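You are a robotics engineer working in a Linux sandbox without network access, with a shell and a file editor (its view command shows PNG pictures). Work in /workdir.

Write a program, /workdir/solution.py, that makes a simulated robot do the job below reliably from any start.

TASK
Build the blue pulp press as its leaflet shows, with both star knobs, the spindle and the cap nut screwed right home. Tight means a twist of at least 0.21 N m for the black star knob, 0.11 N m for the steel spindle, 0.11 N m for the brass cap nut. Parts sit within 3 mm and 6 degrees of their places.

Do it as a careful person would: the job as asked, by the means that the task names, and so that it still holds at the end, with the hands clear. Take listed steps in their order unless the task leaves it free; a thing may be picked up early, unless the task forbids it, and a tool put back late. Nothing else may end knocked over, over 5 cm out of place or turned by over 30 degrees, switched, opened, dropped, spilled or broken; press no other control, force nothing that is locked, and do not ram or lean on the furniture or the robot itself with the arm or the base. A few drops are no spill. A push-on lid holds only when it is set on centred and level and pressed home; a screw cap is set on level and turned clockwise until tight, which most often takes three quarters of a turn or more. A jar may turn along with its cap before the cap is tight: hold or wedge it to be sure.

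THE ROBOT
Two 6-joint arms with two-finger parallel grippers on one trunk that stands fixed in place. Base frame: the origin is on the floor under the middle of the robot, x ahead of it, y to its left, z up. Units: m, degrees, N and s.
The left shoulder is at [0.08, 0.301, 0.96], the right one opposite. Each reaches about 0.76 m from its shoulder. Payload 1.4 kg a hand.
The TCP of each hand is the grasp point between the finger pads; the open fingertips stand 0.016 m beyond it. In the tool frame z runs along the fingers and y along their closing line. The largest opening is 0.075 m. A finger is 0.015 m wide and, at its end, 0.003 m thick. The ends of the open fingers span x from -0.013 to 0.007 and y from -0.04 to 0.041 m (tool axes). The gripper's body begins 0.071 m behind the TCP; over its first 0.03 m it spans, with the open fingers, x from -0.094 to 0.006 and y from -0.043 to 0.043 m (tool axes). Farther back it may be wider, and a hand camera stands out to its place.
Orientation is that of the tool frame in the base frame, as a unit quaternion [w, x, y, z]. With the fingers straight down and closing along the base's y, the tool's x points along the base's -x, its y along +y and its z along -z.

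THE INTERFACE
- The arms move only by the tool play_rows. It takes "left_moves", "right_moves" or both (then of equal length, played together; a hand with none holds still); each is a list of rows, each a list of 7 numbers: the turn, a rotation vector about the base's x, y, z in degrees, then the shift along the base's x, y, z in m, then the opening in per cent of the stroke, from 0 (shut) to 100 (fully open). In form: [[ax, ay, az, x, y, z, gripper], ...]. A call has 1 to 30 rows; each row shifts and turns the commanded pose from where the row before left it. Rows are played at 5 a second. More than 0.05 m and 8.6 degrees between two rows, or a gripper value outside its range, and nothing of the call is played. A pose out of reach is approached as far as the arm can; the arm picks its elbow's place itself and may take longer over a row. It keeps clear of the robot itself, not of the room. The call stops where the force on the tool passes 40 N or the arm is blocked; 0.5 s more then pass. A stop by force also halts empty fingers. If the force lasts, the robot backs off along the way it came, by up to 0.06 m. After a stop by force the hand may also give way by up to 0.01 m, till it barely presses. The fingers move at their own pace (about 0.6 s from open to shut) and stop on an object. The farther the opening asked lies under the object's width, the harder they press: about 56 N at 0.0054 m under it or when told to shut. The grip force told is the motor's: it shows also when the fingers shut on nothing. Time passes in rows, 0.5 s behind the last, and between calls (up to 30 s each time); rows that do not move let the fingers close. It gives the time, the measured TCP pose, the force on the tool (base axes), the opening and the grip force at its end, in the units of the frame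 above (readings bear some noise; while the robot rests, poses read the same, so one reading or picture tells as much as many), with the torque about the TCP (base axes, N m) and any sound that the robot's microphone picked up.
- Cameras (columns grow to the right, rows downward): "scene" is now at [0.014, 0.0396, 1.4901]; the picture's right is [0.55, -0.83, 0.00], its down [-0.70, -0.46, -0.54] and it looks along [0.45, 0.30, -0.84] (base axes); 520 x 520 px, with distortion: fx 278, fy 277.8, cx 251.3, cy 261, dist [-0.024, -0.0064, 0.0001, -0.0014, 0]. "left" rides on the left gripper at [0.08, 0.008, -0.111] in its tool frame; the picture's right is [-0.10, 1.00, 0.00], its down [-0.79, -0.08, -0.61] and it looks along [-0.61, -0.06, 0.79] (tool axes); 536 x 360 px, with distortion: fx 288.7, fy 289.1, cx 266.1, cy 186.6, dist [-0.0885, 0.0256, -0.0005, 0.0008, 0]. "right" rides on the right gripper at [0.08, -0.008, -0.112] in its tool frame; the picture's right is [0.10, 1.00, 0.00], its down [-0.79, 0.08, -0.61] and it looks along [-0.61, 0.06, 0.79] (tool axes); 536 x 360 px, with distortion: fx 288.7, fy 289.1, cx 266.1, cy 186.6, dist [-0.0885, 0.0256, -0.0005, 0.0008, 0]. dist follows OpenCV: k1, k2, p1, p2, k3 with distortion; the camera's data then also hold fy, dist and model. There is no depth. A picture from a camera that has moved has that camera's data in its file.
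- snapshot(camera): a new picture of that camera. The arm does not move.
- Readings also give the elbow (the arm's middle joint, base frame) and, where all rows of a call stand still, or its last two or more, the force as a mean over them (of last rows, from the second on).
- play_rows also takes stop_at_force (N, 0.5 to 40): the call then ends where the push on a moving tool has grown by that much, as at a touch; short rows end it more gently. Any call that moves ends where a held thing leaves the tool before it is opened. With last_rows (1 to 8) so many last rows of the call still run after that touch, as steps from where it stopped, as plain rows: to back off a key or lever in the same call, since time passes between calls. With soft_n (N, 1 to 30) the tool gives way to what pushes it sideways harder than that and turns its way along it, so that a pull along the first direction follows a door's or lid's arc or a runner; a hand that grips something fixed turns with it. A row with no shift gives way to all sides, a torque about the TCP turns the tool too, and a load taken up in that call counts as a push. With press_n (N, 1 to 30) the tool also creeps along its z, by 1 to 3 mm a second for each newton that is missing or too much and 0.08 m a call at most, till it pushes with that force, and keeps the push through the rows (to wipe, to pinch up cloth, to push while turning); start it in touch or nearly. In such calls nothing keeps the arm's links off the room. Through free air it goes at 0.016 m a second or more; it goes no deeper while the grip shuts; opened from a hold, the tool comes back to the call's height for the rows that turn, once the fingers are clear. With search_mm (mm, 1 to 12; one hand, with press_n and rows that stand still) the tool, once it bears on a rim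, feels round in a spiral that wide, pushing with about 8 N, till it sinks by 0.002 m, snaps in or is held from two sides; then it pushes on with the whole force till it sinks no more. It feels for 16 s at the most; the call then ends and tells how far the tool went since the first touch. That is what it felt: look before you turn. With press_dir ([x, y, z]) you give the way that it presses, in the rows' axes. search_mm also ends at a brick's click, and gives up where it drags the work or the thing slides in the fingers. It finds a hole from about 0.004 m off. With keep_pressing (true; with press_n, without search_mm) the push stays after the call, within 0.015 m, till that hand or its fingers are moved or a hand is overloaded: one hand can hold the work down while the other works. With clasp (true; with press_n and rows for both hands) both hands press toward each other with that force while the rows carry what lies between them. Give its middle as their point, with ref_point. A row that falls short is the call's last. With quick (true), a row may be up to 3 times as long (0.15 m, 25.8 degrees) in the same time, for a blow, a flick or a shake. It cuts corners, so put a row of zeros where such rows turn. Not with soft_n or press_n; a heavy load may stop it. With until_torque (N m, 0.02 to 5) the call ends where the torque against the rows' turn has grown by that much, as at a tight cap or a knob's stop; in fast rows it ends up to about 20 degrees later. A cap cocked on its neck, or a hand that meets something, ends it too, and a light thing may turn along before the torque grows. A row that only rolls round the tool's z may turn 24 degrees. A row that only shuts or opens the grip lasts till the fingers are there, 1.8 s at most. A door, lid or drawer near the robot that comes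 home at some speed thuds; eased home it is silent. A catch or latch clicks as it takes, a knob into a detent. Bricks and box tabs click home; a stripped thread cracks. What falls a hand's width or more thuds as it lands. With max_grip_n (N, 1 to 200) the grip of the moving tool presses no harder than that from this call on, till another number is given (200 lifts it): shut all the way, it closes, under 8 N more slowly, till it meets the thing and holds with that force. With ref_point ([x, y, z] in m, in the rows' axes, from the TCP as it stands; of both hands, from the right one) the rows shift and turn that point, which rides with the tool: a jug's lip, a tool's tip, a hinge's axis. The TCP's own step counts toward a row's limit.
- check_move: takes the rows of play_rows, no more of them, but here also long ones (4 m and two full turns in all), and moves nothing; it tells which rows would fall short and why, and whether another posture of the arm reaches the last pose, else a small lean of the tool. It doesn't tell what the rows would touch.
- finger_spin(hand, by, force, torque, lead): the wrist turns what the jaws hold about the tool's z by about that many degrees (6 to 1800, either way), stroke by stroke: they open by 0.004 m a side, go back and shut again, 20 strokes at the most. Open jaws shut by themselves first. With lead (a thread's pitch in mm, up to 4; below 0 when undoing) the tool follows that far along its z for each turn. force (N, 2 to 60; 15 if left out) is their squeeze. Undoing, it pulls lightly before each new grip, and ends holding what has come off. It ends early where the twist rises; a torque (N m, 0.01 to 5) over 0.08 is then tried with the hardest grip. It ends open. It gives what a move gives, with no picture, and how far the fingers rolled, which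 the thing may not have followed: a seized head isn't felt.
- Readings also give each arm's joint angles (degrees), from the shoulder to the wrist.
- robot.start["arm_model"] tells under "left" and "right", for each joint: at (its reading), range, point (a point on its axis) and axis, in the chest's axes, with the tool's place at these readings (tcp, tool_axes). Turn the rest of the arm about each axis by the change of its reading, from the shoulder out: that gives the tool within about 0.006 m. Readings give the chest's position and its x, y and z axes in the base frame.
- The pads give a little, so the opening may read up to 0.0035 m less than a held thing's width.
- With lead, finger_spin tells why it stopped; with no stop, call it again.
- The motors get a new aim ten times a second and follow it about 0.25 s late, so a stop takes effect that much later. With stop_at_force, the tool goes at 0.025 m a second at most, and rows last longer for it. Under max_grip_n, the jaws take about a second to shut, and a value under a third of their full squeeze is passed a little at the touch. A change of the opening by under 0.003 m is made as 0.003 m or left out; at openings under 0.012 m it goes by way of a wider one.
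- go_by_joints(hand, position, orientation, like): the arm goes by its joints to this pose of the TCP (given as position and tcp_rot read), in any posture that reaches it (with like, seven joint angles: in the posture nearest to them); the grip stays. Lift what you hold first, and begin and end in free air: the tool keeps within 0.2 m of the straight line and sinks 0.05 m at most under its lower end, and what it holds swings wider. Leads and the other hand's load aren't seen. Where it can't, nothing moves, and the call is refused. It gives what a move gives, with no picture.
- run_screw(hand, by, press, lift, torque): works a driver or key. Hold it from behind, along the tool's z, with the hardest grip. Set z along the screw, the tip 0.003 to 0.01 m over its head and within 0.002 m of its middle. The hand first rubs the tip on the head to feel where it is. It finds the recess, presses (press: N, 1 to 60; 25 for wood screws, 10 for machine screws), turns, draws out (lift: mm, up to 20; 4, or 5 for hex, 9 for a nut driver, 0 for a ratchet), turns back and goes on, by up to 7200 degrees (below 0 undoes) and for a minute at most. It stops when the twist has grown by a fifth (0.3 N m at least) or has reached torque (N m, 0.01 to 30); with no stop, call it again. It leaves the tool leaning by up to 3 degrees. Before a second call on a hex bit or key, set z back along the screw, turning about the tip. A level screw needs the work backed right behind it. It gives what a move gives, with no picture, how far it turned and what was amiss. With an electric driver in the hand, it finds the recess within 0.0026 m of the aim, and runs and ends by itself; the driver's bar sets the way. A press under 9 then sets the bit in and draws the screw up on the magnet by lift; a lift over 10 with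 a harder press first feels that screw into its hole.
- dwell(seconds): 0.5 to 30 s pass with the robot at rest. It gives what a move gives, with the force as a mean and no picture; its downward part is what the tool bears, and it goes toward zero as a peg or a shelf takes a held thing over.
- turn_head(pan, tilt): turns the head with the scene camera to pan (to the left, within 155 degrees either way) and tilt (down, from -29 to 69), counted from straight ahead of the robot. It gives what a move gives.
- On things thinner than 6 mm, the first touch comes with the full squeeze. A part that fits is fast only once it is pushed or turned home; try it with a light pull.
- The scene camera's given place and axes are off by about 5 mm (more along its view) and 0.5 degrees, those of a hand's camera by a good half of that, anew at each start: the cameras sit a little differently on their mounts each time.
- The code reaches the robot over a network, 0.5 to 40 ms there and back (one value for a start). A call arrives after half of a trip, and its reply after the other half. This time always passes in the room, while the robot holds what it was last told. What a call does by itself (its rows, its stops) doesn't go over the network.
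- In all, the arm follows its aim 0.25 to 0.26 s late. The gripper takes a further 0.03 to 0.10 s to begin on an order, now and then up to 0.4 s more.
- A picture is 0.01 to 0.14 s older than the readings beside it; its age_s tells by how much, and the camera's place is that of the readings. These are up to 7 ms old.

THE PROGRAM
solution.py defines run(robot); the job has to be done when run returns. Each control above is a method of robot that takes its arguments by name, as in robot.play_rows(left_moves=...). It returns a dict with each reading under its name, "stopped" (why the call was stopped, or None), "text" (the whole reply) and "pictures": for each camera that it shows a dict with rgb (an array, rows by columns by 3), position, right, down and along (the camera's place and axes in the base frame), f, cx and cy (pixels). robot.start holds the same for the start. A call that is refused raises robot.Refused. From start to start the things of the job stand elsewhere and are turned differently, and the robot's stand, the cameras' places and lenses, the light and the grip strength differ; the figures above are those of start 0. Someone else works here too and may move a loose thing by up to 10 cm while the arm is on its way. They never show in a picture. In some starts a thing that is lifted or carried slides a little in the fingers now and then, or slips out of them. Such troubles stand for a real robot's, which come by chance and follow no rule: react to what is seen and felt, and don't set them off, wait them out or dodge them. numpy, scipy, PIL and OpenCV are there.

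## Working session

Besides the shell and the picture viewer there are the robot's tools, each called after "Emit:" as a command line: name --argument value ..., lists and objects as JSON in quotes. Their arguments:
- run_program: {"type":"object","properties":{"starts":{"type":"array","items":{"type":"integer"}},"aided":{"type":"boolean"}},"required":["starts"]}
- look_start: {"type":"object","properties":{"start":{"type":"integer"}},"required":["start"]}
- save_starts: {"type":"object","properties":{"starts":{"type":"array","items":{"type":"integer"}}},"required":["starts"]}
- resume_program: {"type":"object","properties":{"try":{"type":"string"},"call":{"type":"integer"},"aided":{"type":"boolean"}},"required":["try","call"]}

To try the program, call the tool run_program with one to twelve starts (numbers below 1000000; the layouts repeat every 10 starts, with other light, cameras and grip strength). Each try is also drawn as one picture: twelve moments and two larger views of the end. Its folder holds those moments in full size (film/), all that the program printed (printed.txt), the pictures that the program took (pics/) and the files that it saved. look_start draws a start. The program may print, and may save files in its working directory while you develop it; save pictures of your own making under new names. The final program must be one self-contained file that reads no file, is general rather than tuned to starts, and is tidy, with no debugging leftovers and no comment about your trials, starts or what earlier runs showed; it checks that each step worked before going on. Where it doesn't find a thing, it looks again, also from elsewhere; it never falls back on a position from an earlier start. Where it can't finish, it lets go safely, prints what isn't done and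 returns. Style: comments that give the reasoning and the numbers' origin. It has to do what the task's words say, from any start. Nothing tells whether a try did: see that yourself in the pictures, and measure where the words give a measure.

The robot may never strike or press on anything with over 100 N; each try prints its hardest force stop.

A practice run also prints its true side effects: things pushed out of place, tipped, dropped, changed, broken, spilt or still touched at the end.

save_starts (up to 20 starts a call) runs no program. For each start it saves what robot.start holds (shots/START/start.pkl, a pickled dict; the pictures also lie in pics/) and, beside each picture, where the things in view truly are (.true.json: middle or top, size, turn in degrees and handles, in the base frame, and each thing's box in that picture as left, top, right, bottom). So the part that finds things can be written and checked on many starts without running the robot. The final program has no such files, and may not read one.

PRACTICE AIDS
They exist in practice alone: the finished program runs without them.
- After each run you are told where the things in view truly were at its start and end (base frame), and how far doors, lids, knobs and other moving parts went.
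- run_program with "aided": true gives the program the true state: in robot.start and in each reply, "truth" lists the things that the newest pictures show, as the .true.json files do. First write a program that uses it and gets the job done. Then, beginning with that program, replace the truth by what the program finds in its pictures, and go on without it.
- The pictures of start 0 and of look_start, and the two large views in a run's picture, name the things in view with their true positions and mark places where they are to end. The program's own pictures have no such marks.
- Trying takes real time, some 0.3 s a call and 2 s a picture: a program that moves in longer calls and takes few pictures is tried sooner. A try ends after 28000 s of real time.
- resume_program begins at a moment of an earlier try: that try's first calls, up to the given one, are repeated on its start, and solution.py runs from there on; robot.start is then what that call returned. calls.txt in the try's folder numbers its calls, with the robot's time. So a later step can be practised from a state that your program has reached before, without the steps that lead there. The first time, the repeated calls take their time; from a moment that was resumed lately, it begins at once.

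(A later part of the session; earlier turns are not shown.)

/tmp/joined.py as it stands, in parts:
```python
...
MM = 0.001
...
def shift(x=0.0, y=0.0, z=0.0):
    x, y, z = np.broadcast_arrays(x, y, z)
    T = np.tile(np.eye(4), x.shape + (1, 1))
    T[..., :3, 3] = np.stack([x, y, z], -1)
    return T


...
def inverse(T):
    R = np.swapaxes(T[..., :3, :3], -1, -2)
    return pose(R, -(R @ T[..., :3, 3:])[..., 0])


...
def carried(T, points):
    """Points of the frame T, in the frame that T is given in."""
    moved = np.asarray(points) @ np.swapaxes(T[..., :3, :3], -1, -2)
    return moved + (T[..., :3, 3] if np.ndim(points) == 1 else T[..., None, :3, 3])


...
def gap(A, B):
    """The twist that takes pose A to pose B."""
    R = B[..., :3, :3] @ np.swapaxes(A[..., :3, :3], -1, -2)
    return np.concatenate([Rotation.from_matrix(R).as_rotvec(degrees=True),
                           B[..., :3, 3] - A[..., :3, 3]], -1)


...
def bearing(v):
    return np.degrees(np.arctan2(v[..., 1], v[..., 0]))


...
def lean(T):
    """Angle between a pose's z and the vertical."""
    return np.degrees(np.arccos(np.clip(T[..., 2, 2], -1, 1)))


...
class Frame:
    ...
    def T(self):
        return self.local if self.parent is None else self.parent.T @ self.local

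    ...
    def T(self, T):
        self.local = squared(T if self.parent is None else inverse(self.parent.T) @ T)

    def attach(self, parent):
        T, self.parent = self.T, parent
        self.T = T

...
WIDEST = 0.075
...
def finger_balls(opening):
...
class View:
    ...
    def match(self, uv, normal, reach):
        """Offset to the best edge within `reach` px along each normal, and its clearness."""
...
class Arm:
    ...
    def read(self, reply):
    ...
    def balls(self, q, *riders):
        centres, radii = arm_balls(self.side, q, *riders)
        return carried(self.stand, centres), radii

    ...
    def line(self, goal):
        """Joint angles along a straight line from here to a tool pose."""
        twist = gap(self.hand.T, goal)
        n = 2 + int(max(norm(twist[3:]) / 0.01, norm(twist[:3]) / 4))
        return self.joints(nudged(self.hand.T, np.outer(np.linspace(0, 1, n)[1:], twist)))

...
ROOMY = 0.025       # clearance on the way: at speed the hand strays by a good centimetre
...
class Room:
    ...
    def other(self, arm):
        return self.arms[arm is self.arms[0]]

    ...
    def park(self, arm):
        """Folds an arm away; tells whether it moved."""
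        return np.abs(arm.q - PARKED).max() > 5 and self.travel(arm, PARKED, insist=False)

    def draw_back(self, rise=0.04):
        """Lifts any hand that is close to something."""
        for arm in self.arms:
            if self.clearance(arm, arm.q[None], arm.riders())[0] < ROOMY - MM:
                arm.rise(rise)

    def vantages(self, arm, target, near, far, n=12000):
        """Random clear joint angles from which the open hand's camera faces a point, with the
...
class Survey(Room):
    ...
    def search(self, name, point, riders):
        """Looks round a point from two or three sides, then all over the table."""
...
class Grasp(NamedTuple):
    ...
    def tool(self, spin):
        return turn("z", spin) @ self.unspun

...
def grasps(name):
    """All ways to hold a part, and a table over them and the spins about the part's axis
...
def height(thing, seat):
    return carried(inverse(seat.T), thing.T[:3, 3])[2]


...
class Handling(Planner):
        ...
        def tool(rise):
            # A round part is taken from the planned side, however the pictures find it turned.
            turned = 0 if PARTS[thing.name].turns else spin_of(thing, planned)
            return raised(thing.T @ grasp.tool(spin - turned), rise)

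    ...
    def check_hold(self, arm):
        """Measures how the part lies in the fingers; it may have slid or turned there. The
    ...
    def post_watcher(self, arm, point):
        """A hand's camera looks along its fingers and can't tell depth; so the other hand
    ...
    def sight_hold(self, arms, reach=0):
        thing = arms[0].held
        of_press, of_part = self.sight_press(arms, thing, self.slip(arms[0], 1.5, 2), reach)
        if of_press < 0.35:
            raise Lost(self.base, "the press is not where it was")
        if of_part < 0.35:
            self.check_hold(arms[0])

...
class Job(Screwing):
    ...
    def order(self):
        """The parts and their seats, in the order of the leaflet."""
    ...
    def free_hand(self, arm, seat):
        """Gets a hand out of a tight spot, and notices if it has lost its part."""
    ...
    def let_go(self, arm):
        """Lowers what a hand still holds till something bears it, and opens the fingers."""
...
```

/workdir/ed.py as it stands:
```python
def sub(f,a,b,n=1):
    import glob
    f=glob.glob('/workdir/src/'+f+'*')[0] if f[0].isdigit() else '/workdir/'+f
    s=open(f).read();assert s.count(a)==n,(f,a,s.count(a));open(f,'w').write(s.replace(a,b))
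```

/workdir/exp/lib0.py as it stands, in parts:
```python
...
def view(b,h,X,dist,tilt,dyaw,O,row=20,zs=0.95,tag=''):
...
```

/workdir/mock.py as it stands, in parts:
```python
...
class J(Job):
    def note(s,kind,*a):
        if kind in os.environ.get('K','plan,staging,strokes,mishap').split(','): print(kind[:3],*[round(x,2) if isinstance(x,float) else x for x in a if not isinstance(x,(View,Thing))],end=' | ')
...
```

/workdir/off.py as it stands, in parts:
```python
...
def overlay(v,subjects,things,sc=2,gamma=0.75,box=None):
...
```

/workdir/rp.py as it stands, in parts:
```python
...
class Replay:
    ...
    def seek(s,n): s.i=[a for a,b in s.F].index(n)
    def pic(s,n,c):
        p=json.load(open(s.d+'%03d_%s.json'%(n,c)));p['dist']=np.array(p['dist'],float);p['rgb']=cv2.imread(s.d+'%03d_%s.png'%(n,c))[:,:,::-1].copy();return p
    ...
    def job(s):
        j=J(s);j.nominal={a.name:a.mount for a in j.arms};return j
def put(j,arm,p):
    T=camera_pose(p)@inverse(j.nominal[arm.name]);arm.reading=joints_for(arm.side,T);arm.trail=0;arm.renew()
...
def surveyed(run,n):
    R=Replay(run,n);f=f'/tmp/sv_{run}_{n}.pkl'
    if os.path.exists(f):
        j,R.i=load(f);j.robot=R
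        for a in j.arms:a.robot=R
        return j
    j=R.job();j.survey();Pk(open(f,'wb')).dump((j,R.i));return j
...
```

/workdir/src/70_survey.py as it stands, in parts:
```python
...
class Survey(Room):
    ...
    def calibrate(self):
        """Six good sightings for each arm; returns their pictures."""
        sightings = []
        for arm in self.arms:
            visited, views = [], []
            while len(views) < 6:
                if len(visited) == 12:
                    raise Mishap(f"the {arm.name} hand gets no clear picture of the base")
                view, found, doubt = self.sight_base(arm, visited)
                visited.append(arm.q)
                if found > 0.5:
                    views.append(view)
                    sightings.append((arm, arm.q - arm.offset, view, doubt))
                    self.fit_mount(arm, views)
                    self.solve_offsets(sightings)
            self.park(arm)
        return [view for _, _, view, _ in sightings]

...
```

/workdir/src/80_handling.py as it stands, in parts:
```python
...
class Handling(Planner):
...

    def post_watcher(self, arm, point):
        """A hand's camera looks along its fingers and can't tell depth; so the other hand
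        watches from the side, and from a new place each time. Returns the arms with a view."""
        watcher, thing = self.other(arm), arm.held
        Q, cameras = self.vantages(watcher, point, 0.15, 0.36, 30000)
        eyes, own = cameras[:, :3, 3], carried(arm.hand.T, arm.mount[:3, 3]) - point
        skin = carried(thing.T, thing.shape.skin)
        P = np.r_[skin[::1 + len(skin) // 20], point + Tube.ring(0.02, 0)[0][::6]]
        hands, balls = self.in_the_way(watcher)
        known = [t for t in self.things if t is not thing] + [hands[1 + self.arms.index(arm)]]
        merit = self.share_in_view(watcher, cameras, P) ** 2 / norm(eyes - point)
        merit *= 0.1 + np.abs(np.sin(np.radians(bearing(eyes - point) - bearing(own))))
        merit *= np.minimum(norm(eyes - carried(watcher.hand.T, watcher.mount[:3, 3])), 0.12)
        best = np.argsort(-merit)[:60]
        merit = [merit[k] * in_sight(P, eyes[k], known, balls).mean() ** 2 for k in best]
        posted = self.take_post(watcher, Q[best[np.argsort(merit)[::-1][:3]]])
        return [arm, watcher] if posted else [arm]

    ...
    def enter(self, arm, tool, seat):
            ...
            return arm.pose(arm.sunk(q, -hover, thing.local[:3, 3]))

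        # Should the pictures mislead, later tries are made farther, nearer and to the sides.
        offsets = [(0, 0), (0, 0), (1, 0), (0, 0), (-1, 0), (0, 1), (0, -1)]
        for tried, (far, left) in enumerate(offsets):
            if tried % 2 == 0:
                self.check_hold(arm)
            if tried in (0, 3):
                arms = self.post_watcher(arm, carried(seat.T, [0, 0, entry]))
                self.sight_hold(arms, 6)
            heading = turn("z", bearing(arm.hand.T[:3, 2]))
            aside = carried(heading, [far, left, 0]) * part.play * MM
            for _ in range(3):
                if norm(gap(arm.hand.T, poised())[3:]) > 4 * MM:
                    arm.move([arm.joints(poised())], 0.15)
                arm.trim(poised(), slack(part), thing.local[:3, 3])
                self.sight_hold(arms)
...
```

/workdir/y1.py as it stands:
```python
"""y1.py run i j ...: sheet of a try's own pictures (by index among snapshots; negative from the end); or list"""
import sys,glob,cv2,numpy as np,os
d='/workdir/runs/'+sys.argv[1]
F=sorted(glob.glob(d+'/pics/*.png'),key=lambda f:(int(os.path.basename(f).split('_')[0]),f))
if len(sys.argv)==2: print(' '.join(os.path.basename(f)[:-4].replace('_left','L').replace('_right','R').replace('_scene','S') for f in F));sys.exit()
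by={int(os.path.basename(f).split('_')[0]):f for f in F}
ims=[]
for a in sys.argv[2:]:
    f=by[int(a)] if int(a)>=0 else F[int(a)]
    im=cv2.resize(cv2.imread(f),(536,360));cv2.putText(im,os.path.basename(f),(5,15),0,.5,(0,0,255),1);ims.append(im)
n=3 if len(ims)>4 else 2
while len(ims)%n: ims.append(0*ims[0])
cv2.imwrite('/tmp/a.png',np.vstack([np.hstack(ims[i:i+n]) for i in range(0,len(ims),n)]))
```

```bash
cd /workdir && python3 - <<'E'
from ed import sub
sub('80','''    def post_watcher(self, arm, point):
        """A hand's camera looks along its fingers and can't tell depth; so the other hand
        watches from the side, and from a new place each time. Returns the arms with a view."""
        watcher, thing = self.other(arm), arm.held
        Q, cameras = self.vantages(watcher, point, 0.15, 0.36, 30000)
''','''    def post_watcher(self, arm, seat, entry):
        """A hand's camera looks along its fingers and can't tell depth; so the other hand
        watches from the side, and from a new place each time. Returns the arms with a view."""
        watcher, thing, point = self.other(arm), arm.held, carried(seat.T, [0, 0, entry])
        Q, cameras = self.vantages(watcher, point, 0.15, 0.36, 30000)
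        # It stays there while the part goes all the way down, so it must be out of that way.
        way = arm.line(shift(z=-height(thing, seat)) @ arm.hand.T)[::-2]
        C, R = arm.balls(way, finger_balls(arm.opening)[::3])
        centres, radii = watcher.balls(Q, finger_balls(WIDEST)[::3])
        aside = [(cdist(B, C.reshape(-1, 3)) - np.tile(R, len(way))).min(1) for B in centres]
        clear = (np.reshape(aside, centres.shape[:2]) - radii).min(1) > ROOMY + 5 * MM
        self.note("watch", thing.name, len(Q), clear.sum())
        Q, cameras = Q[clear], cameras[clear]
''')
sub('80','arms = self.post_watcher(arm, carried(seat.T, [0, 0, entry]))','arms = self.post_watcher(arm, seat, entry)')
sub('90','''        for arm in self.arms:
            self.free_hand(arm, seat)
''','''        # One hand may be in the other's way, so they take turns to go first.
        for arm in self.arms[::(-1) ** self.setbacks]:
            self.free_hand(arm, seat)
''')
sub('90','''        for arm in self.arms:
            for _ in range(3):
                try:
                    self.let_go(arm)
                    self.draw_back()
                    self.park(arm)
                    break
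                except Mishap as mishap:
                    print(f"While clearing away: {mishap}")
''','''        for arm in 3 * self.arms:       # one may have to wait till the other is out of its way
            try:
                self.let_go(arm)
                self.draw_back()
                self.park(arm)
            except Mishap as mishap:
                print(f"While clearing away: {mishap}")
''')
E
export OMP_NUM_THREADS=1 OPENBLAS_NUM_THREADS=1; (K=mishap,watch python3 mock.py 0 1 2 3 4 > /tmp/m1.txt 2>&1 &  K=mishap,watch python3 mock.py 5 6 7 8 9 > /tmp/m2.txt 2>&1; wait); cat /tmp/m1.txt /tmp/m2.txt | sed 's/wat //g'
```

```text
layout 0
cup 120 120 | dish 282 282 | disc 256 256 | basket 400 400 | ram 400 398 | pillar 400 399 | pillar 400 371 | yoke 400 399 | knob 400 400 | knob 400 400 | spindle 400 397 | wheel 400 400 | nut 400 400 |   t 1713 calls 829 pics 169 cpu 29
layout 1
cup 38 38 | dish 134 134 | disc 136 136 | basket 236 236 | ram 172 171 | pillar 220 199 | pillar 229 207 | yoke 400 400 | knob 400 400 | knob 400 400 | spindle 222 221 | wheel 369 369 | nut 400 400 |   t 1688 calls 810 pics 169 cpu 25
layout 2
RAKE spindle True [-16.  16.  -6.] [-15. -79.   1.] | AGAIN spindle | cup 47 47 | dish 137 137 | disc 110 110 | basket 122 122 | ram 220 218 | pillar 323 303 | pillar 400 361 | yoke 400 399 | knob 392 392 | knob 400 400 | spindle 249 248 | wheel 372 370 | nut 380 380 |   t 1800 calls 882 pics 178 cpu 50
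layout 3
cup 22 22 | dish 124 124 | disc 119 119 | basket 75 75 | ram 201 200 | pillar 284 257 | pillar 384 359 | yoke 384 384 | knob 354 354 | knob 383 383 | spindle 273 271 | wheel 282 282 | nut 368 368 |   t 1729 calls 811 pics 169 cpu 25
layout 4
cup 31 31 | dish 139 139 | disc 88 88 | basket 103 103 | ram 192 192 | pillar 237 213 | pillar 326 305 | yoke 387 386 | knob 297 297 | knob 378 378 | spindle 135 135 | wheel 319 319 | nut 324 324 |   t 1731 calls 837 pics 171 cpu 23
layout 5
cup 30 30 | dish 158 158 | disc 126 126 | basket 91 91 | ram 229 229 | pillar 227 197 | pillar 329 309 | yoke 349 344 | knob 293 293 | knob 370 370 | spindle 261 260 | wheel 319 318 | nut 309 309 |   t 1729 calls 833 pics 171 cpu 28
layout 6
cup 76 76 | dish 169 169 | disc 217 217 | basket 307 307 | ram 378 375 | pillar 400 362 | pillar 369 329 | yoke 400 400 | knob 400 400 | knob 400 400 | spindle 168 168 | wheel 232 232 | nut 217 217 |   t 1714 calls 812 pics 170 cpu 27
layout 7
cup 44 44 | dish 124 124 | disc 132 132 | basket 174 174 | ram 241 237 | pillar 400 368 | pillar 330 301 | yoke 400 400 | knob 253 253 | knob 337 337 | spindle 135 135 | wheel 279 279 | nut 288 288 |   t 1709 calls 822 pics 169 cpu 27
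layout 8
cup 54 54 | dish 38 38 | disc 237 237 | basket 139 139 | ram 182 179 | pillar 388 356 | pillar 400 360 | yoke 400 399 | knob 400 400 | knob 400 400 | spindle 189 187 | wheel 400 399 | nut 400 400 |   t 1754 calls 833 pics 169 cpu 23
layout 9
RAKE wheel True [ 27. -12.  21.] [-80.   7.   0.] | AGAIN wheel | cup 19 19 | dish 231 231 | disc 222 222 | basket 400 400 | ram 400 395 | pillar 400 381 | pillar 400 359 | yoke 400 399 | knob 400 400 | knob 400 400 | spindle 400 398 | wheel 400 399 | nut 400 400 |   t 1771 calls 834 pics 175 cpu 36
```

```bash
cd /workdir && python3 - <<'E'
from ed import sub
sub('80','''        aside = [(cdist(B, C.reshape(-1, 3)) - np.tile(R, len(way))).min(1) for B in centres]
        clear = (np.reshape(aside, centres.shape[:2]) - radii).min(1) > ROOMY + 5 * MM
''','''        apart_by = np.tile(R, len(way)) + radii[:, None] + ROOMY
        clear = [k for k, B in enumerate(centres) if (cdist(B, C.reshape(-1, 3)) > apart_by).all()]
''')
sub('80','''        self.note("watch", thing.name, len(Q), clear.sum())
''','')
sub('80','apart_by = np.tile(R, len(way)) + radii[:, None] + ROOMY','least = np.tile(R, len(way)) + radii[:, None] + ROOMY + 5 * MM')
sub('80','> apart_by).all()]','> least).all()]')
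E
python3 -c "
import numpy as np; Q=np.zeros((0,6));print(Q[[]].shape, np.zeros((5,4,4))[[]].shape)"
cat > z2.py <<'E'
from rp import *
R=Replay('033',int(sys.argv[1]));j=R.job();o=[]
for n,c in R.F:
    if c!='scene' and int(sys.argv[2])<=n<=int(sys.argv[3]):
        a=j.arms[c=='right'];put(j,a,R.pic(n,c));o.append('%d%s%s'%(n,c[0].upper(),(a.hand.T[:3,3]*1e3).round().astype(int).tolist()))
print(' '.join(o).replace(', ',','))
E
python3 z2.py 170 520 1450
```

```text
(0, 6) (0, 4, 4)
527L[464,329,939] 528R[459,260,938] 536L[388,174,811] 538L[387,171,784] 546L[384,174,809] 551L[408,379,949] 557L[407,378,949] 558R[350,336,938] 567L[409,383,945] 568R[350,336,939] 573L[409,382,944] 574R[350,336,941] 584L[409,381,974] 585R[350,337,942] 594L[542,182,814] 596L[550,185,787] 608L[547,184,815] 614L[359,432,951] 619L[358,432,949] 620R[320,375,891] 636L[356,436,941] 637R[321,375,893] 654L[357,434,940] 655R[321,376,894] 671L[357,433,940] 672R[322,376,895] 691L[357,433,938] 692R[322,376,898] 707L[357,433,939] 708R[322,377,899] 724L[358,432,938] 725R[322,377,901] 728L[358,433,939] 745L[358,432,937] 746R[322,378,903] 747L[358,432,937] 763L[358,432,937] 764R[322,378,903] 765L[358,432,937] 782L[358,431,938] 783R[322,378,904] 784L[358,431,938] 790L[359,432,936] 791R[330,299,971] 807L[360,430,936] 808R[331,300,973] 809L[360,430,936] 825L[360,429,935] 826R[330,300,977] 827L[360,429,935] 844L[360,429,934] 845R[330,300,979] 848L[360,430,933] 864L[360,429,932] 865R[331,300,983] 866L[360,429,932] 883L[360,430,932] 884R[330,301,985] 885L[360,430,932] 901L[360,429,931] 902R[331,300,987] 903L[360,429,931] 921L[360,428,932] 922R[331,301,989] 923L[360,428,932] 940L[360,429,932] 941R[332,301,995] 957L[360,429,931] 958R[332,302,997] 959L[360,429,931] 962L[360,429,933] 978L[364,424,933] 979R[333,302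,998] 996L[372,435,933] 997R[333,302,1000] 1001L[360,429,941] 1002R[333,302,1002] 1011L[362,433,956] 1026L[389,379,944] 1029L[333,282,950] 1032L[535,183,876] 1035L[551,238,836] 1039L[548,180,815] 1041L[549,184,786] 1058L[548,182,810] 1063L[357,433,953] 1068L[357,432,952] 1069R[315,367,887] 1078L[360,434,943] 1079R[316,367,888] 1084L[360,432,943] 1085R[316,367,888] 1095L[358,432,977] 1096R[316,367,889] 1103L[360,436,982] 1105L[363,434,954] 1131L[357,435,925] 1149L[360,436,927] 1167L[361,436,928] 1188L[357,433,922] 1221L[360,437,922] 1268L[358,432,919] 1270L[357,432,963] 1276L[635,192,814] 1278L[637,193,782] 1289L[637,193,808] 1293L[462,332,954] 1298L[461,333,953] 1299R[431,281,888] 1305L[462,329,940] 1306R[432,281,888] 1311L[462,329,940] 1312R[432,281,888] 1320L[461,332,975] 1321R[432,281,888] 1328L[466,327,981] 1330L[465,326,950] 1347L[464,326,927] 1362L[465,326,925] 1376L[464,325,923] 1390L[465,326,922] 1422L[465,327,920]
```

```bash
cd /workdir && python3 y1.py 033_start170 614 654 655 724 725 844 845 1084 1085
```

```text
(no output)
```

View /tmp/a.png

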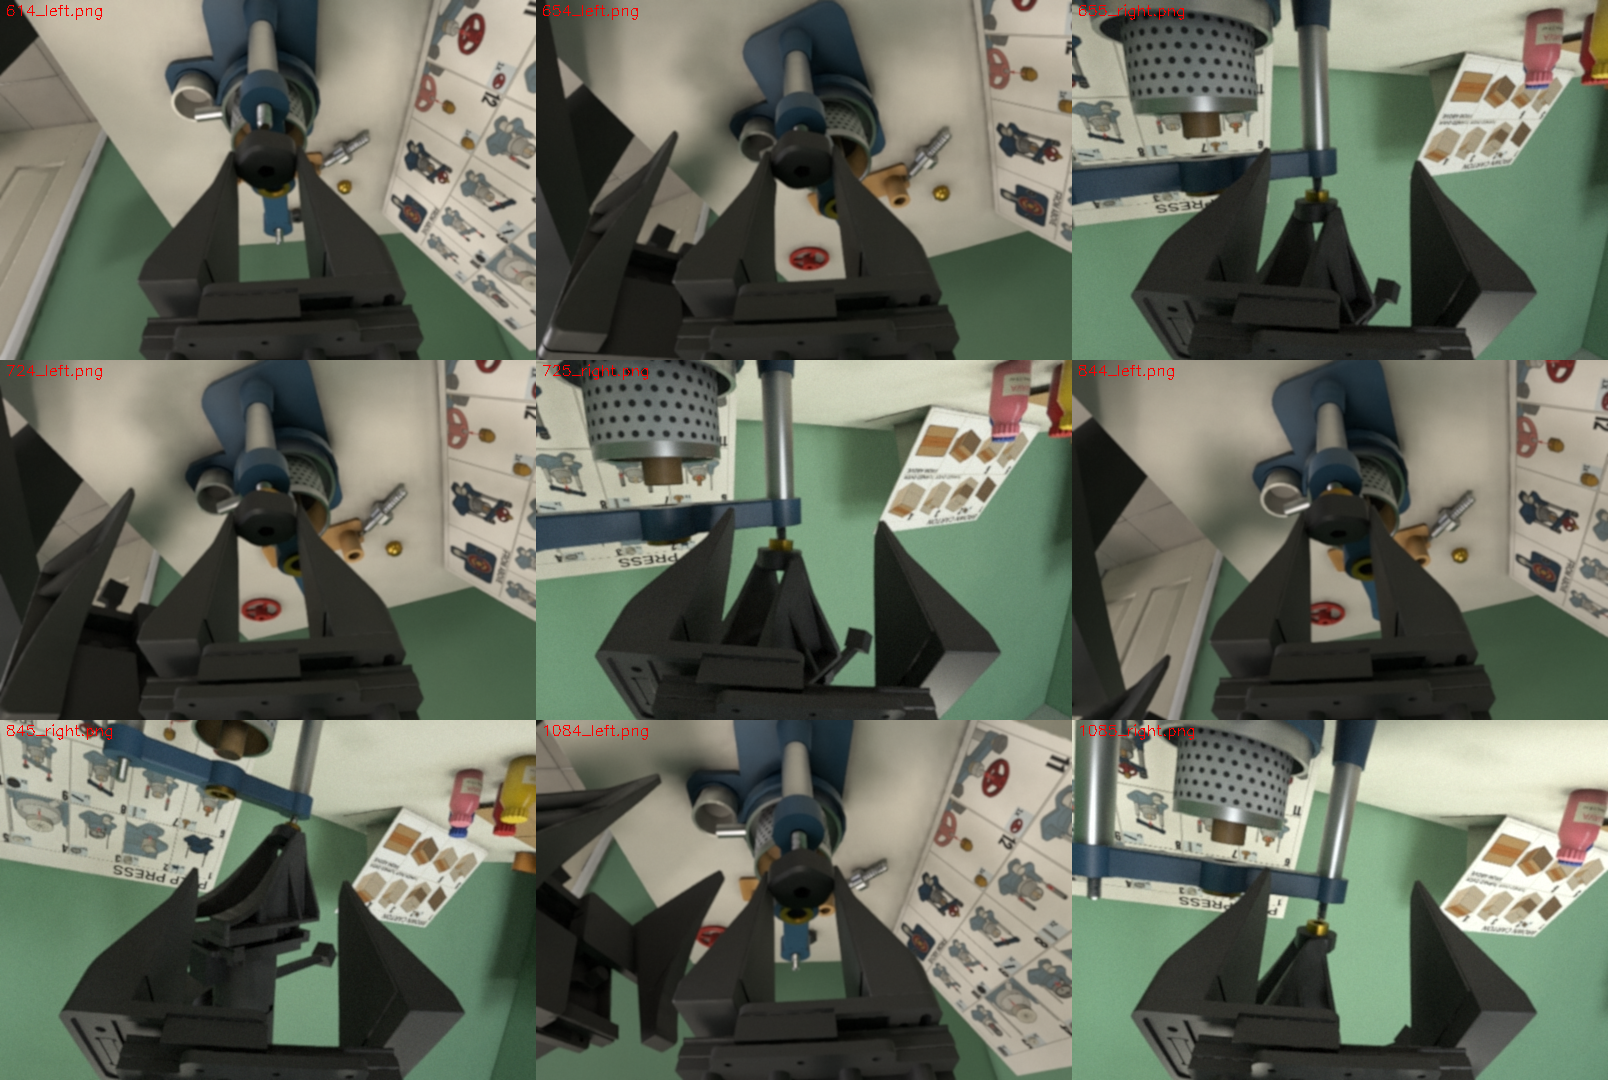

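```bash
cd /workdir && cat > z3.py <<'E'
from rp import *
import rp
j=rp.surveyed('033',170);R=j.robot;l,r=j.arms
steps=list(j.order())
for t,seat in steps[:8]: t.attach(j.base);t.T=seat.T
k,seat=steps[8]
g=grasps('knob')[0]
put(j,l,R.pic(608,'left'));tilt=180-lean(l.hand.T);print('tilt',tilt)
gr=g[int(round(tilt/5))+36];k.parent=l.hand;k.local=inverse(gr.tool(0.));l.held=k;l.opening=l.gripped=.032;r.opening=.075
ims=[]
def state(tag): print(tag,'inhand',(carried(k.local,[0,0,.0155])*1e3).round(1),'spin',round(bearing((gr.tool(0.)@k.local)[:3,0])),'to seat',(gap(seat.T,k.T)[3:]*1e3).round(1),'lean',lean(k.T).round(1),'hand yaw',bearing(l.hand.T[:3,1]).round(1))
views=[]
_n=j.note
def note(kind,*a):
    _n(kind,*a)
    V=a[0] if isinstance(a[0],list) else [a[0]]
    for v in V: ims.append(cv2.resize(overlay(v,[k],j.things,4,box=(carried(k.T,k.shape.centre),50)),(330,330)))
j.note=note
r.relax=lambda:None
for n in (608,614): R.seek(n);j.check_hold(l);state(n)
for n in (619,636,654,671,691,707,724): R.seek(n);j.sight_hold([l,r],6*(n==619));state(n)
while len(ims)%4: ims.append(0*ims[0])
cv2.imwrite('/tmp/a.png',np.vstack([np.hstack(ims[i:i+4]) for i in range(0,len(ims),4)])[:,:,::-1])
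E
time python3 z3.py 2>&1 | tail -22
```

```text
   (76, 'left') glints [np.float64(7.2), np.float64(7.8), np.float64(15.8), np.float64(10.6), np.float64(3.9), np.float64(5.9), np.float64(7.3), np.float64(-3.7), np.float64(10.7), np.float64(0.4), np.float64(-13.0)]
   (90, 'left') spindle 8.262
   (101, 'left') spindle 22.921
tilt 15.294426211284275
   (608, 'left') hold [np.float64(0.394476298354515), np.float64(0.36447629835453665), np.float64(0.341386948637273)] [ 0.73 -0.01  2.62 -0.    0.   -0.  ]
608 inhand [-0.4  1.   7.8] spin -3 to seat [ 190.1 -251.1 -106.9] lean 0.4 hand yaw 80.9
   (614, 'left') hold [np.float64(0.4515483089441443), np.float64(0.4298631780412586), np.float64(0.41474699701895723)] [ 0.37 -0.    1.45  0.    0.    0.  ]
614 inhand [1.9 1.1 8.1] spin -4 to seat [-0.5 -1.5 28.7] lean 0.2 hand yaw 45.0
   (620, 'right') sight [0.64 0.54]
619 inhand [ 0.4  1.1 11.8] spin -7 to seat [ 2.4 -2.2 24.5] lean 0.4 hand yaw 45.3
   (637, 'right') sight [0.64 0.58]
636 inhand [ 0.2  0.9 12.6] spin -8 to seat [ 0.3  1.3 15.2] lean 2.0 hand yaw 40.3
   (655, 'right') sight [0.65 0.46]
654 inhand [ 0.2  1.1 12.6] spin -7 to seat [ 0.6  1.3 14. ] lean 7.5 hand yaw 26.6
   (672, 'right') sight [0.65 0.49]
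671 inhand [ 1.3  1.1 12. ] spin -3 to seat [ 0.4  1.5 14.3] lean 6.0 hand yaw 31.3
   (692, 'right') sight [0.65 0.52]
691 inhand [ 2.1  1.1 11.7] spin -5 to seat [ 0.3  1.9 13.1] lean 6.0 hand yaw 29.4
   (708, 'right') sight [0.63 0.52]
707 inhand [ 2.5  1.  11.3] spin -6 to seat [ 0.5  2.  13.8] lean 5.4 hand yaw 28.8
   (725, 'right') sight [0.53 0.39]
724 inhand [ 3.4  0.1 11.6] spin -22 to seat [-0.   0.1 11. ] lean 7.0 hand yaw 29.5
real	1m10.620s
user	1m54.583s
sys	0m0.778s
```

View /tmp/a.png

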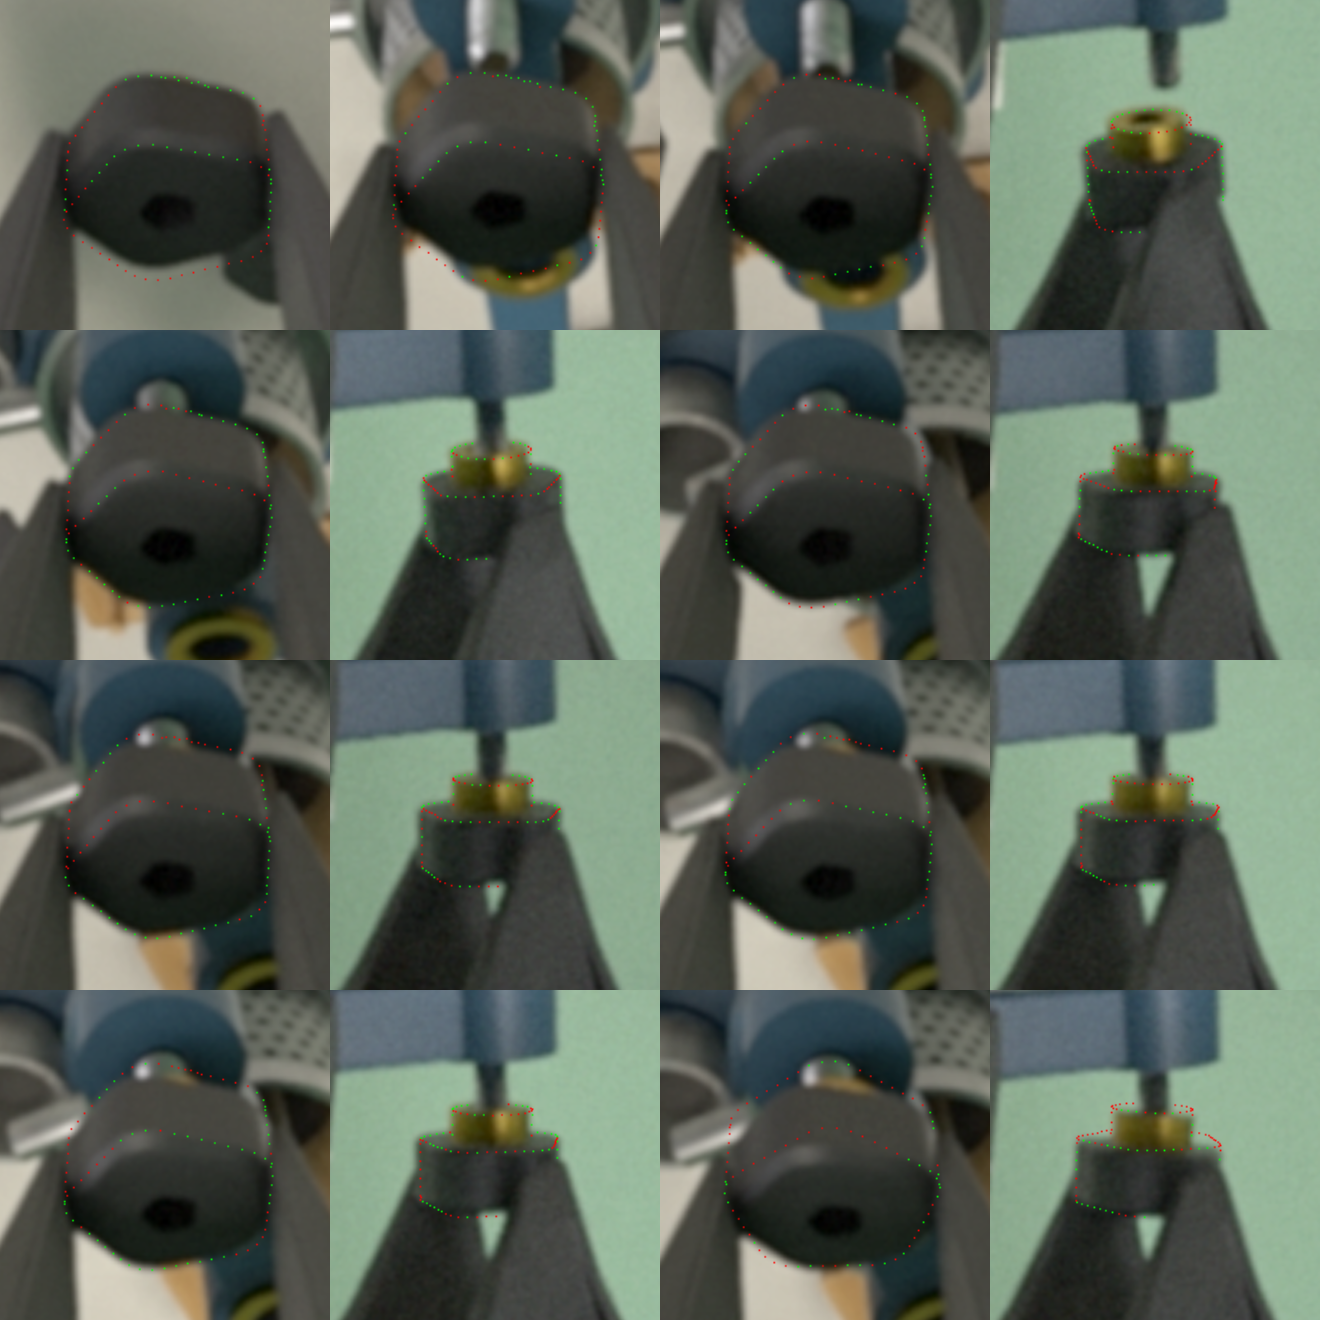

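```bash
cd /workdir && cat > z4.py <<'E'
import glob,re,numpy as np,collections
play=dict(cup=2,dish=2,disc=1,basket=1,ram=1,pillar=1.3,yoke=.8,knob=1,spindle=1,wheel=1,nut=1)
N=0;out=[]
for f in sorted(glob.glob('runs/02[6-9]*/dev.txt')+glob.glob('runs/032*/dev.txt')):
    L=open(f).read().split('\n');name=None
    for i,l in enumerate(L):
        m=re.match(r'\[\d+\] plan (\w+)',l)
        if m:name=m.group(1)
        if l.startswith('   trim') and i+2<len(L) and ' sight ' in L[i+1] and ' miss ' in L[i+2]:
            N+=1;S=re.search(r'\[\[(.*)\]\]',l)
            if not S: continue
            P=np.array([list(map(float,s.split(','))) for s in S.group(1).split(' ')])
            rot=np.array(list(map(float,re.search(r'rot \[(.*)\]',l).group(1).split())))
            if len(P)>=13:
                sl=.45*play[name];out.append((f.split('/')[1],name,round(max(np.abs(P[-1]/[sl,sl,2.5]).max(),np.abs(rot[:2]).max()/2),1),P[-1].tolist(),rot.tolist()))
print(N,len(out))
for o in sorted(out,key=lambda o:-o[2])[:24]:print(*o)
E
python3 z4.py
```

```text
1038 129
029_start141 nut 16.9 [-7.6, -2.8, -3.4] [-4.3, 8.5, 2.0]
029_start141 nut 15.3 [-6.9, -3.7, -3.9] [-3.5, 9.3, -0.4]
029_start141 nut 13.6 [-6.1, -3.5, -3.2] [-3.3, 8.1, -0.8]
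029_start141 nut 12.7 [-5.7, -2.5, -6.0] [-5.7, 5.4, 1.3]
029_start141 nut 12.0 [-5.4, -2.0, -4.3] [-6.4, 5.5, 1.8]
029_start141 nut 10.9 [-4.9, -2.2, -3.1] [-4.9, 4.9, 1.8]
029_start141 nut 10.7 [-4.8, -1.9, -3.4] [-4.8, 4.8, 1.7]
029_start141 nut 7.8 [-3.5, -1.0, -2.1] [-8.0, 8.5, 2.4]
029_start141 nut 7.6 [-3.4, -1.0, -3.7] [-2.8, 2.5, 2.5]
029_start141 nut 7.1 [-3.2, -1.5, -4.5] [-1.2, 4.1, -1.4]
029_start141 nut 6.9 [-3.1, -1.7, -3.2] [-4.0, 9.3, -1.8]
029_start141 nut 6.7 [-3.0, -0.3, -3.1] [-3.3, 3.5, 4.2]
028_start131 disc 6.4 [2.9, 1.1, 1.2] [0.4, -1.3, -2.1]
029_start141 nut 6.4 [-2.9, -2.0, -5.0] [-4.2, 3.4, -0.7]
029_start141 nut 6.0 [-2.7, -1.4, -2.2] [-2.5, 3.2, 1.4]
029_start141 nut 6.0 [-2.7, -1.6, -3.0] [-3.8, 3.2, 0.9]
029_start141 nut 6.0 [-2.7, -1.1, -4.1] [-0.9, 3.7, -0.6]
029_start141 nut 5.8 [-2.6, -1.6, -4.0] [-1.3, 3.7, -2.0]
029_start141 nut 5.8 [-2.6, -1.2, -4.2] [-0.4, 3.2, -1.0]
029_start141 nut 5.6 [-2.5, -1.8, -2.4] [-3.4, 6.6, -2.4]
029_start141 nut 5.6 [-2.5, -1.7, -3.7] [-0.7, 3.1, -0.9]
029_start141 nut 5.6 [-2.5, -1.1, -3.8] [-1.4, 4.3, -0.4]
029_start141 nut 5.3 [-2.4, -0.9, -3.7] [-1.0, 3.0, 0.1]
029_start141 nut 5.3 [-2.4, -1.1, -2.9] [-1.7, 4.1, 0.6]
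```

```bash
cd /workdir && ls && ls src && wc -l src/* solution.py && diff solution.py old/solution_033.py && echo same
```

```text
F.pkl
G.pkl
a1.py
a2.py
a3.py
a4.py
a5.py
a6.py
a7.py
a8.py
a9.py
b1.py
b2.py
b3.py
b4.py
b5.py
build.py
c1.py
c2.py
c3.py
c4.py
c5.py
c6.py
cams.pkl
cams2.pkl
cl.py
d1.py
d2.py
d3.py
d4.py
d5.py
d6.py
d7.py
d8.py
d9.py
dev
ds
dsu.py
e.py
e1.py
e2.py
e3.py
e4.py
e5.py
e6.py
e7.py
e8.py
e9.py
ed.py
exp
fs1.py
h1.py
hm.py
k1.py
k2.py
k3.py
kin.py
lay.py
lay2.py
lay3.py
lays.pkl
lint.py
m1.py
m2.py
m3.py
m4.py
m5.py
m6.py
m7.py
m8.py
m9.py
mk_lay.py
mock.py
ms.py
off.py
old
p1.py
p2.py
p3.py
pics
plot.py
q1.py
q2.py
q3.py
q4.py
q5.py
q6.py
q7.py
q8.py
q9.py
r1.py
resume.txt
rk.py
rk10.py
rk11.py
rk2.py
rk3.py
rk4.py
rk5.py
rk6.py
rk7.py
rk8.py
rk9.py
rp.py
runs
s1.py
s2.py
s3.py
s4.py
s5.py
s6.py
s7.py
s8.py
sh.py
sh2.py
sheet.py
shots
sl.py
solution.py
sp.pkl
sp2.pkl
sp9.py
spd.py
src
start0
tab.py
tab2.py
tb1.py
tb2.py
tb3.py
tb4.py
u1.py
u2.py
u3.py
u4.py
util.py
v.py
v2.py
v3.py
v4.py
v5.py
w1.py
w2.py
x1.py
x2.py
x3.py
x4.py
x5.py
x6.py
x7.py
x8.py
x9.py
y1.py
y10.py
y2.py
y3.py
y4.py
y5.py
y6.py
y7.py
y8.py
y9.py
z1.py
z2.py
z3.py
z4.py
10_shapes.py
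20_parts.py
30_kinematics.py
40_vision.py
45_search.py
50_arm.py
60_room.py
70_survey.py
75_planning.py
80_handling.py
85_screwing.py
90_run.py
   345 src/10_shapes.py
    89 src/20_parts.py
   149 src/30_kinematics.py
   175 src/40_vision.py
   273 src/45_search.py
   240 src/50_arm.py
   201 src/60_room.py
   445 src/70_survey.py
   332 src/75_planning.py
   403 src/80_handling.py
    88 src/85_screwing.py
   188 src/90_run.py
  2892 solution.py
  5820 total
same
```

```bash
cd /workdir && diff -r old/src_031 src; grep -n "def enter" -A90 src/80_handling.py
```

```text
diff -r old/src_031/80_handling.py src/80_handling.py
204c204
<     def post_watcher(self, arm, point):
---
>     def post_watcher(self, arm, seat, entry):
207c207
<         watcher, thing = self.other(arm), arm.held
---
>         watcher, thing, point = self.other(arm), arm.held, carried(seat.T, [0, 0, entry])
208a209,215
>         # It stays there while the part goes all the way down, so it must be out of that way.
>         way = arm.line(shift(z=-height(thing, seat)) @ arm.hand.T)[::-2]
>         C, R = arm.balls(way, finger_balls(arm.opening)[::3])
>         centres, radii = watcher.balls(Q, finger_balls(WIDEST)[::3])
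>         least = np.tile(R, len(way)) + radii[:, None] + ROOMY + 5 * MM
>         clear = [k for k, B in enumerate(centres) if (cdist(B, C.reshape(-1, 3)) > least).all()]
>         Q, cameras = Q[clear], cameras[clear]
300c307
<                 arms = self.post_watcher(arm, carried(seat.T, [0, 0, entry]))
---
>                 arms = self.post_watcher(arm, seat, entry)
diff -r old/src_031/90_run.py src/90_run.py
121c121,122
<         for arm in self.arms:
---
>         # One hand may be in the other's way, so they take turns to go first.
>         for arm in self.arms[::(-1) ** self.setbacks]:
156,164c157,163
<         for arm in self.arms:
<             for _ in range(3):
<                 try:
<                     self.let_go(arm)
<                     self.draw_back()
<                     self.park(arm)
<                     break
<                 except Mishap as mishap:
<                     print(f"While clearing away: {mishap}")
---
>         for arm in 3 * self.arms:       # one may have to wait till the other is out of its way
>             try:
>                 self.let_go(arm)
>                 self.draw_back()
>                 self.park(arm)
>             except Mishap as mishap:
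>                 print(f"While clearing away: {mishap}")
287:    def enter(self, arm, tool, seat):
288-        """Lines the held part up over its place and lowers it till its host guides it.
289-        Returns the arms that have a view of it."""
290-        thing = arm.held
291-        part, hover = PARTS[thing.name], 4 * MM
292-        entry, free = part.entry * MM, (part.entry - part.thread) * MM
293-        plunge, enough = min(free + MM, 7 * MM), min(free - 2.1 * MM, 3.5 * MM)
294-
295-        def poised():
296-            q = arm.joints(shift(*aside) @ tool(entry))
297-            if arm.leeway(q) < 0:
298-                raise Mishap(f"the {thing.name} has slid too far in the fingers")
299-            return arm.pose(arm.sunk(q, -hover, thing.local[:3, 3]))
300-
301-        # Should the pictures mislead, later tries are made farther, nearer and to the sides.
302-        offsets = [(0, 0), (0, 0), (1, 0), (0, 0), (-1, 0), (0, 1), (0, -1)]
303-        for tried, (far, left) in enumerate(offsets):
304-            if tried % 2 == 0:
305-                self.check_hold(arm)
306-            if tried in (0, 3):
307-                arms = self.post_watcher(arm, seat, entry)
308-                self.sight_hold(arms, 6)
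309-            heading = turn("z", bearing(arm.hand.T[:3, 2]))
310-            aside = carried(heading, [far, left, 0]) * part.play * MM
311-            for _ in range(3):
312-                if norm(gap(arm.hand.T, poised())[3:]) > 4 * MM:
313-                    arm.move([arm.joints(poised())], 0.15)
314-                arm.trim(poised(), slack(part), thing.local[:3, 3])
315-                self.sight_hold(arms)
316-                miss = gap(thing.T, poised() @ thing.local)
317-                self.note("miss", miss)
318-                if np.abs(miss / slack(part)).max() < 1.4:
319-                    break
320-            over = height(thing, seat) - entry
321-            arm.sink(over + plunge, thing.local[:3, 3])
322-            self.note("depth", entry - height(thing, seat), gap(thing.T, seat.T))
323-            if MM < entry - height(thing, seat) < enough:
324-                # It is past the rim, but the shoulder's arc has it rubbing on one side.
325-                arm.move(arm.line(shift(*aside) @ tool(entry - plunge - MM)), 0.1, free=False)
326-                self.note("depth", entry - height(thing, seat), gap(thing.T, seat.T))
327-            depth = entry - height(thing, seat)
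328-            if depth > enough and norm(gap(thing.T, seat.T)[3:5]) < 8 * MM:
329-                return arms
330-            arm.move([arm.sunk(arm.q, -hover - depth - 2 * MM, thing.local[:3, 3])],
331-                     0.15, free=False)
332-        raise Lost(self.base, f"the {thing.name} won't go in")      # the press may have moved
333-
334-    def insert(self, carry, seat):
335-        arm, thing = carry.arm, carry.arm.held
336-        part, tool = PARTS[thing.name], self.placing(carry, seat)
337-        entry, rest = part.entry * MM, part.thread * MM
338-        self.travel(arm, arm.joints(tool(entry + 0.03)))
339-        arm.move(arm.line(tool(entry + 0.014)), 0.3)
340-        arms = self.enter(arm, tool, seat)
341-        if height(thing, seat) > rest + 4 * MM:
342-            arm.move(arm.line(tool(rest + 2 * MM)), 0.2, free=False)
343-        # Its guide leaves it some play, and the plays of a stack add up: so centre it.
344-        centred = tool(height(thing, seat))
345-        arm.trim(centred, FAIR * [1, 1, 1, 0.7, 0.7, 1], thing.local[:3, 3], 4)
346-        arm.sink(max(height(thing, seat) - rest, 0) + 2 * MM, thing.local[:3, 3])
347-        self.note("seat", gap(thing.T, seat.T))
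348-        self.release(arm, self.base, np.clip(entry + 0.03, 0.04, 0.07))
349-        self.check_seat(arms, thing, seat, rest)
350-
351-    def sits(self, thing, seat, rise):
352-        """Whether a part is in its seat, or as much over it as its thread may hold it up. At
353-        first only three quarters of the task's 3 mm and 6 degrees will do."""
354-        off, turns = gap(seat.T, thing.T)[3:] / MM, PARTS[thing.name].turns
355-        twist = wrapped(spin_of(thing, seat.T), 360 / turns) if turns else 0
356-        aloft = off[2] - np.clip(off[2], 0, (rise / MM + 3) * (rise > 0))
357-        worst = max(norm(off[:2]) / 3, abs(aloft) / 2.7, lean(thing.T) / 5.4, abs(twist) / 6)
358-        return worst < min(0.75 + 0.1 * self.setbacks, 1)
359-
360-    def check_seat(self, arms, thing, seat, rise):
361-        """Makes sure that a part is where it was put, `rise` over its seat."""
362-        thing.T = upright(thing, seat, rise)
363-        found = self.sight_press(arms, thing, WOBBLE, 2)[1]
364-        self.note("set", thing.name, gap(seat.T @ shift(z=rise), thing.T)[3:] * 1e3, lean(thing.T), spin_of(thing, seat.T), found)
365-        if found < 0.36:
366-            raise Lost(thing, f"the {thing.name} is not seen in its place")
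367-        if not self.sits(thing, seat, rise):
368-            raise Mishap(f"the {thing.name} sits askew")
369-        self.settle(thing, seat, rise)
370-
371-    def settle(self, thing, seat, rise):
372-        """A part that rests in its seat is level; the pictures only place it within its play."""
373-        aside = gap(seat.T, thing.T)[3:5]
374-        thing.T = shift(*aside) @ upright(thing, seat, height(thing, seat) if rise else 0)
375-
376-    def find_at_seat(self, thing, seat):
377-        """A part that was lost over its seat may well have slid down its guide. If so, about
```

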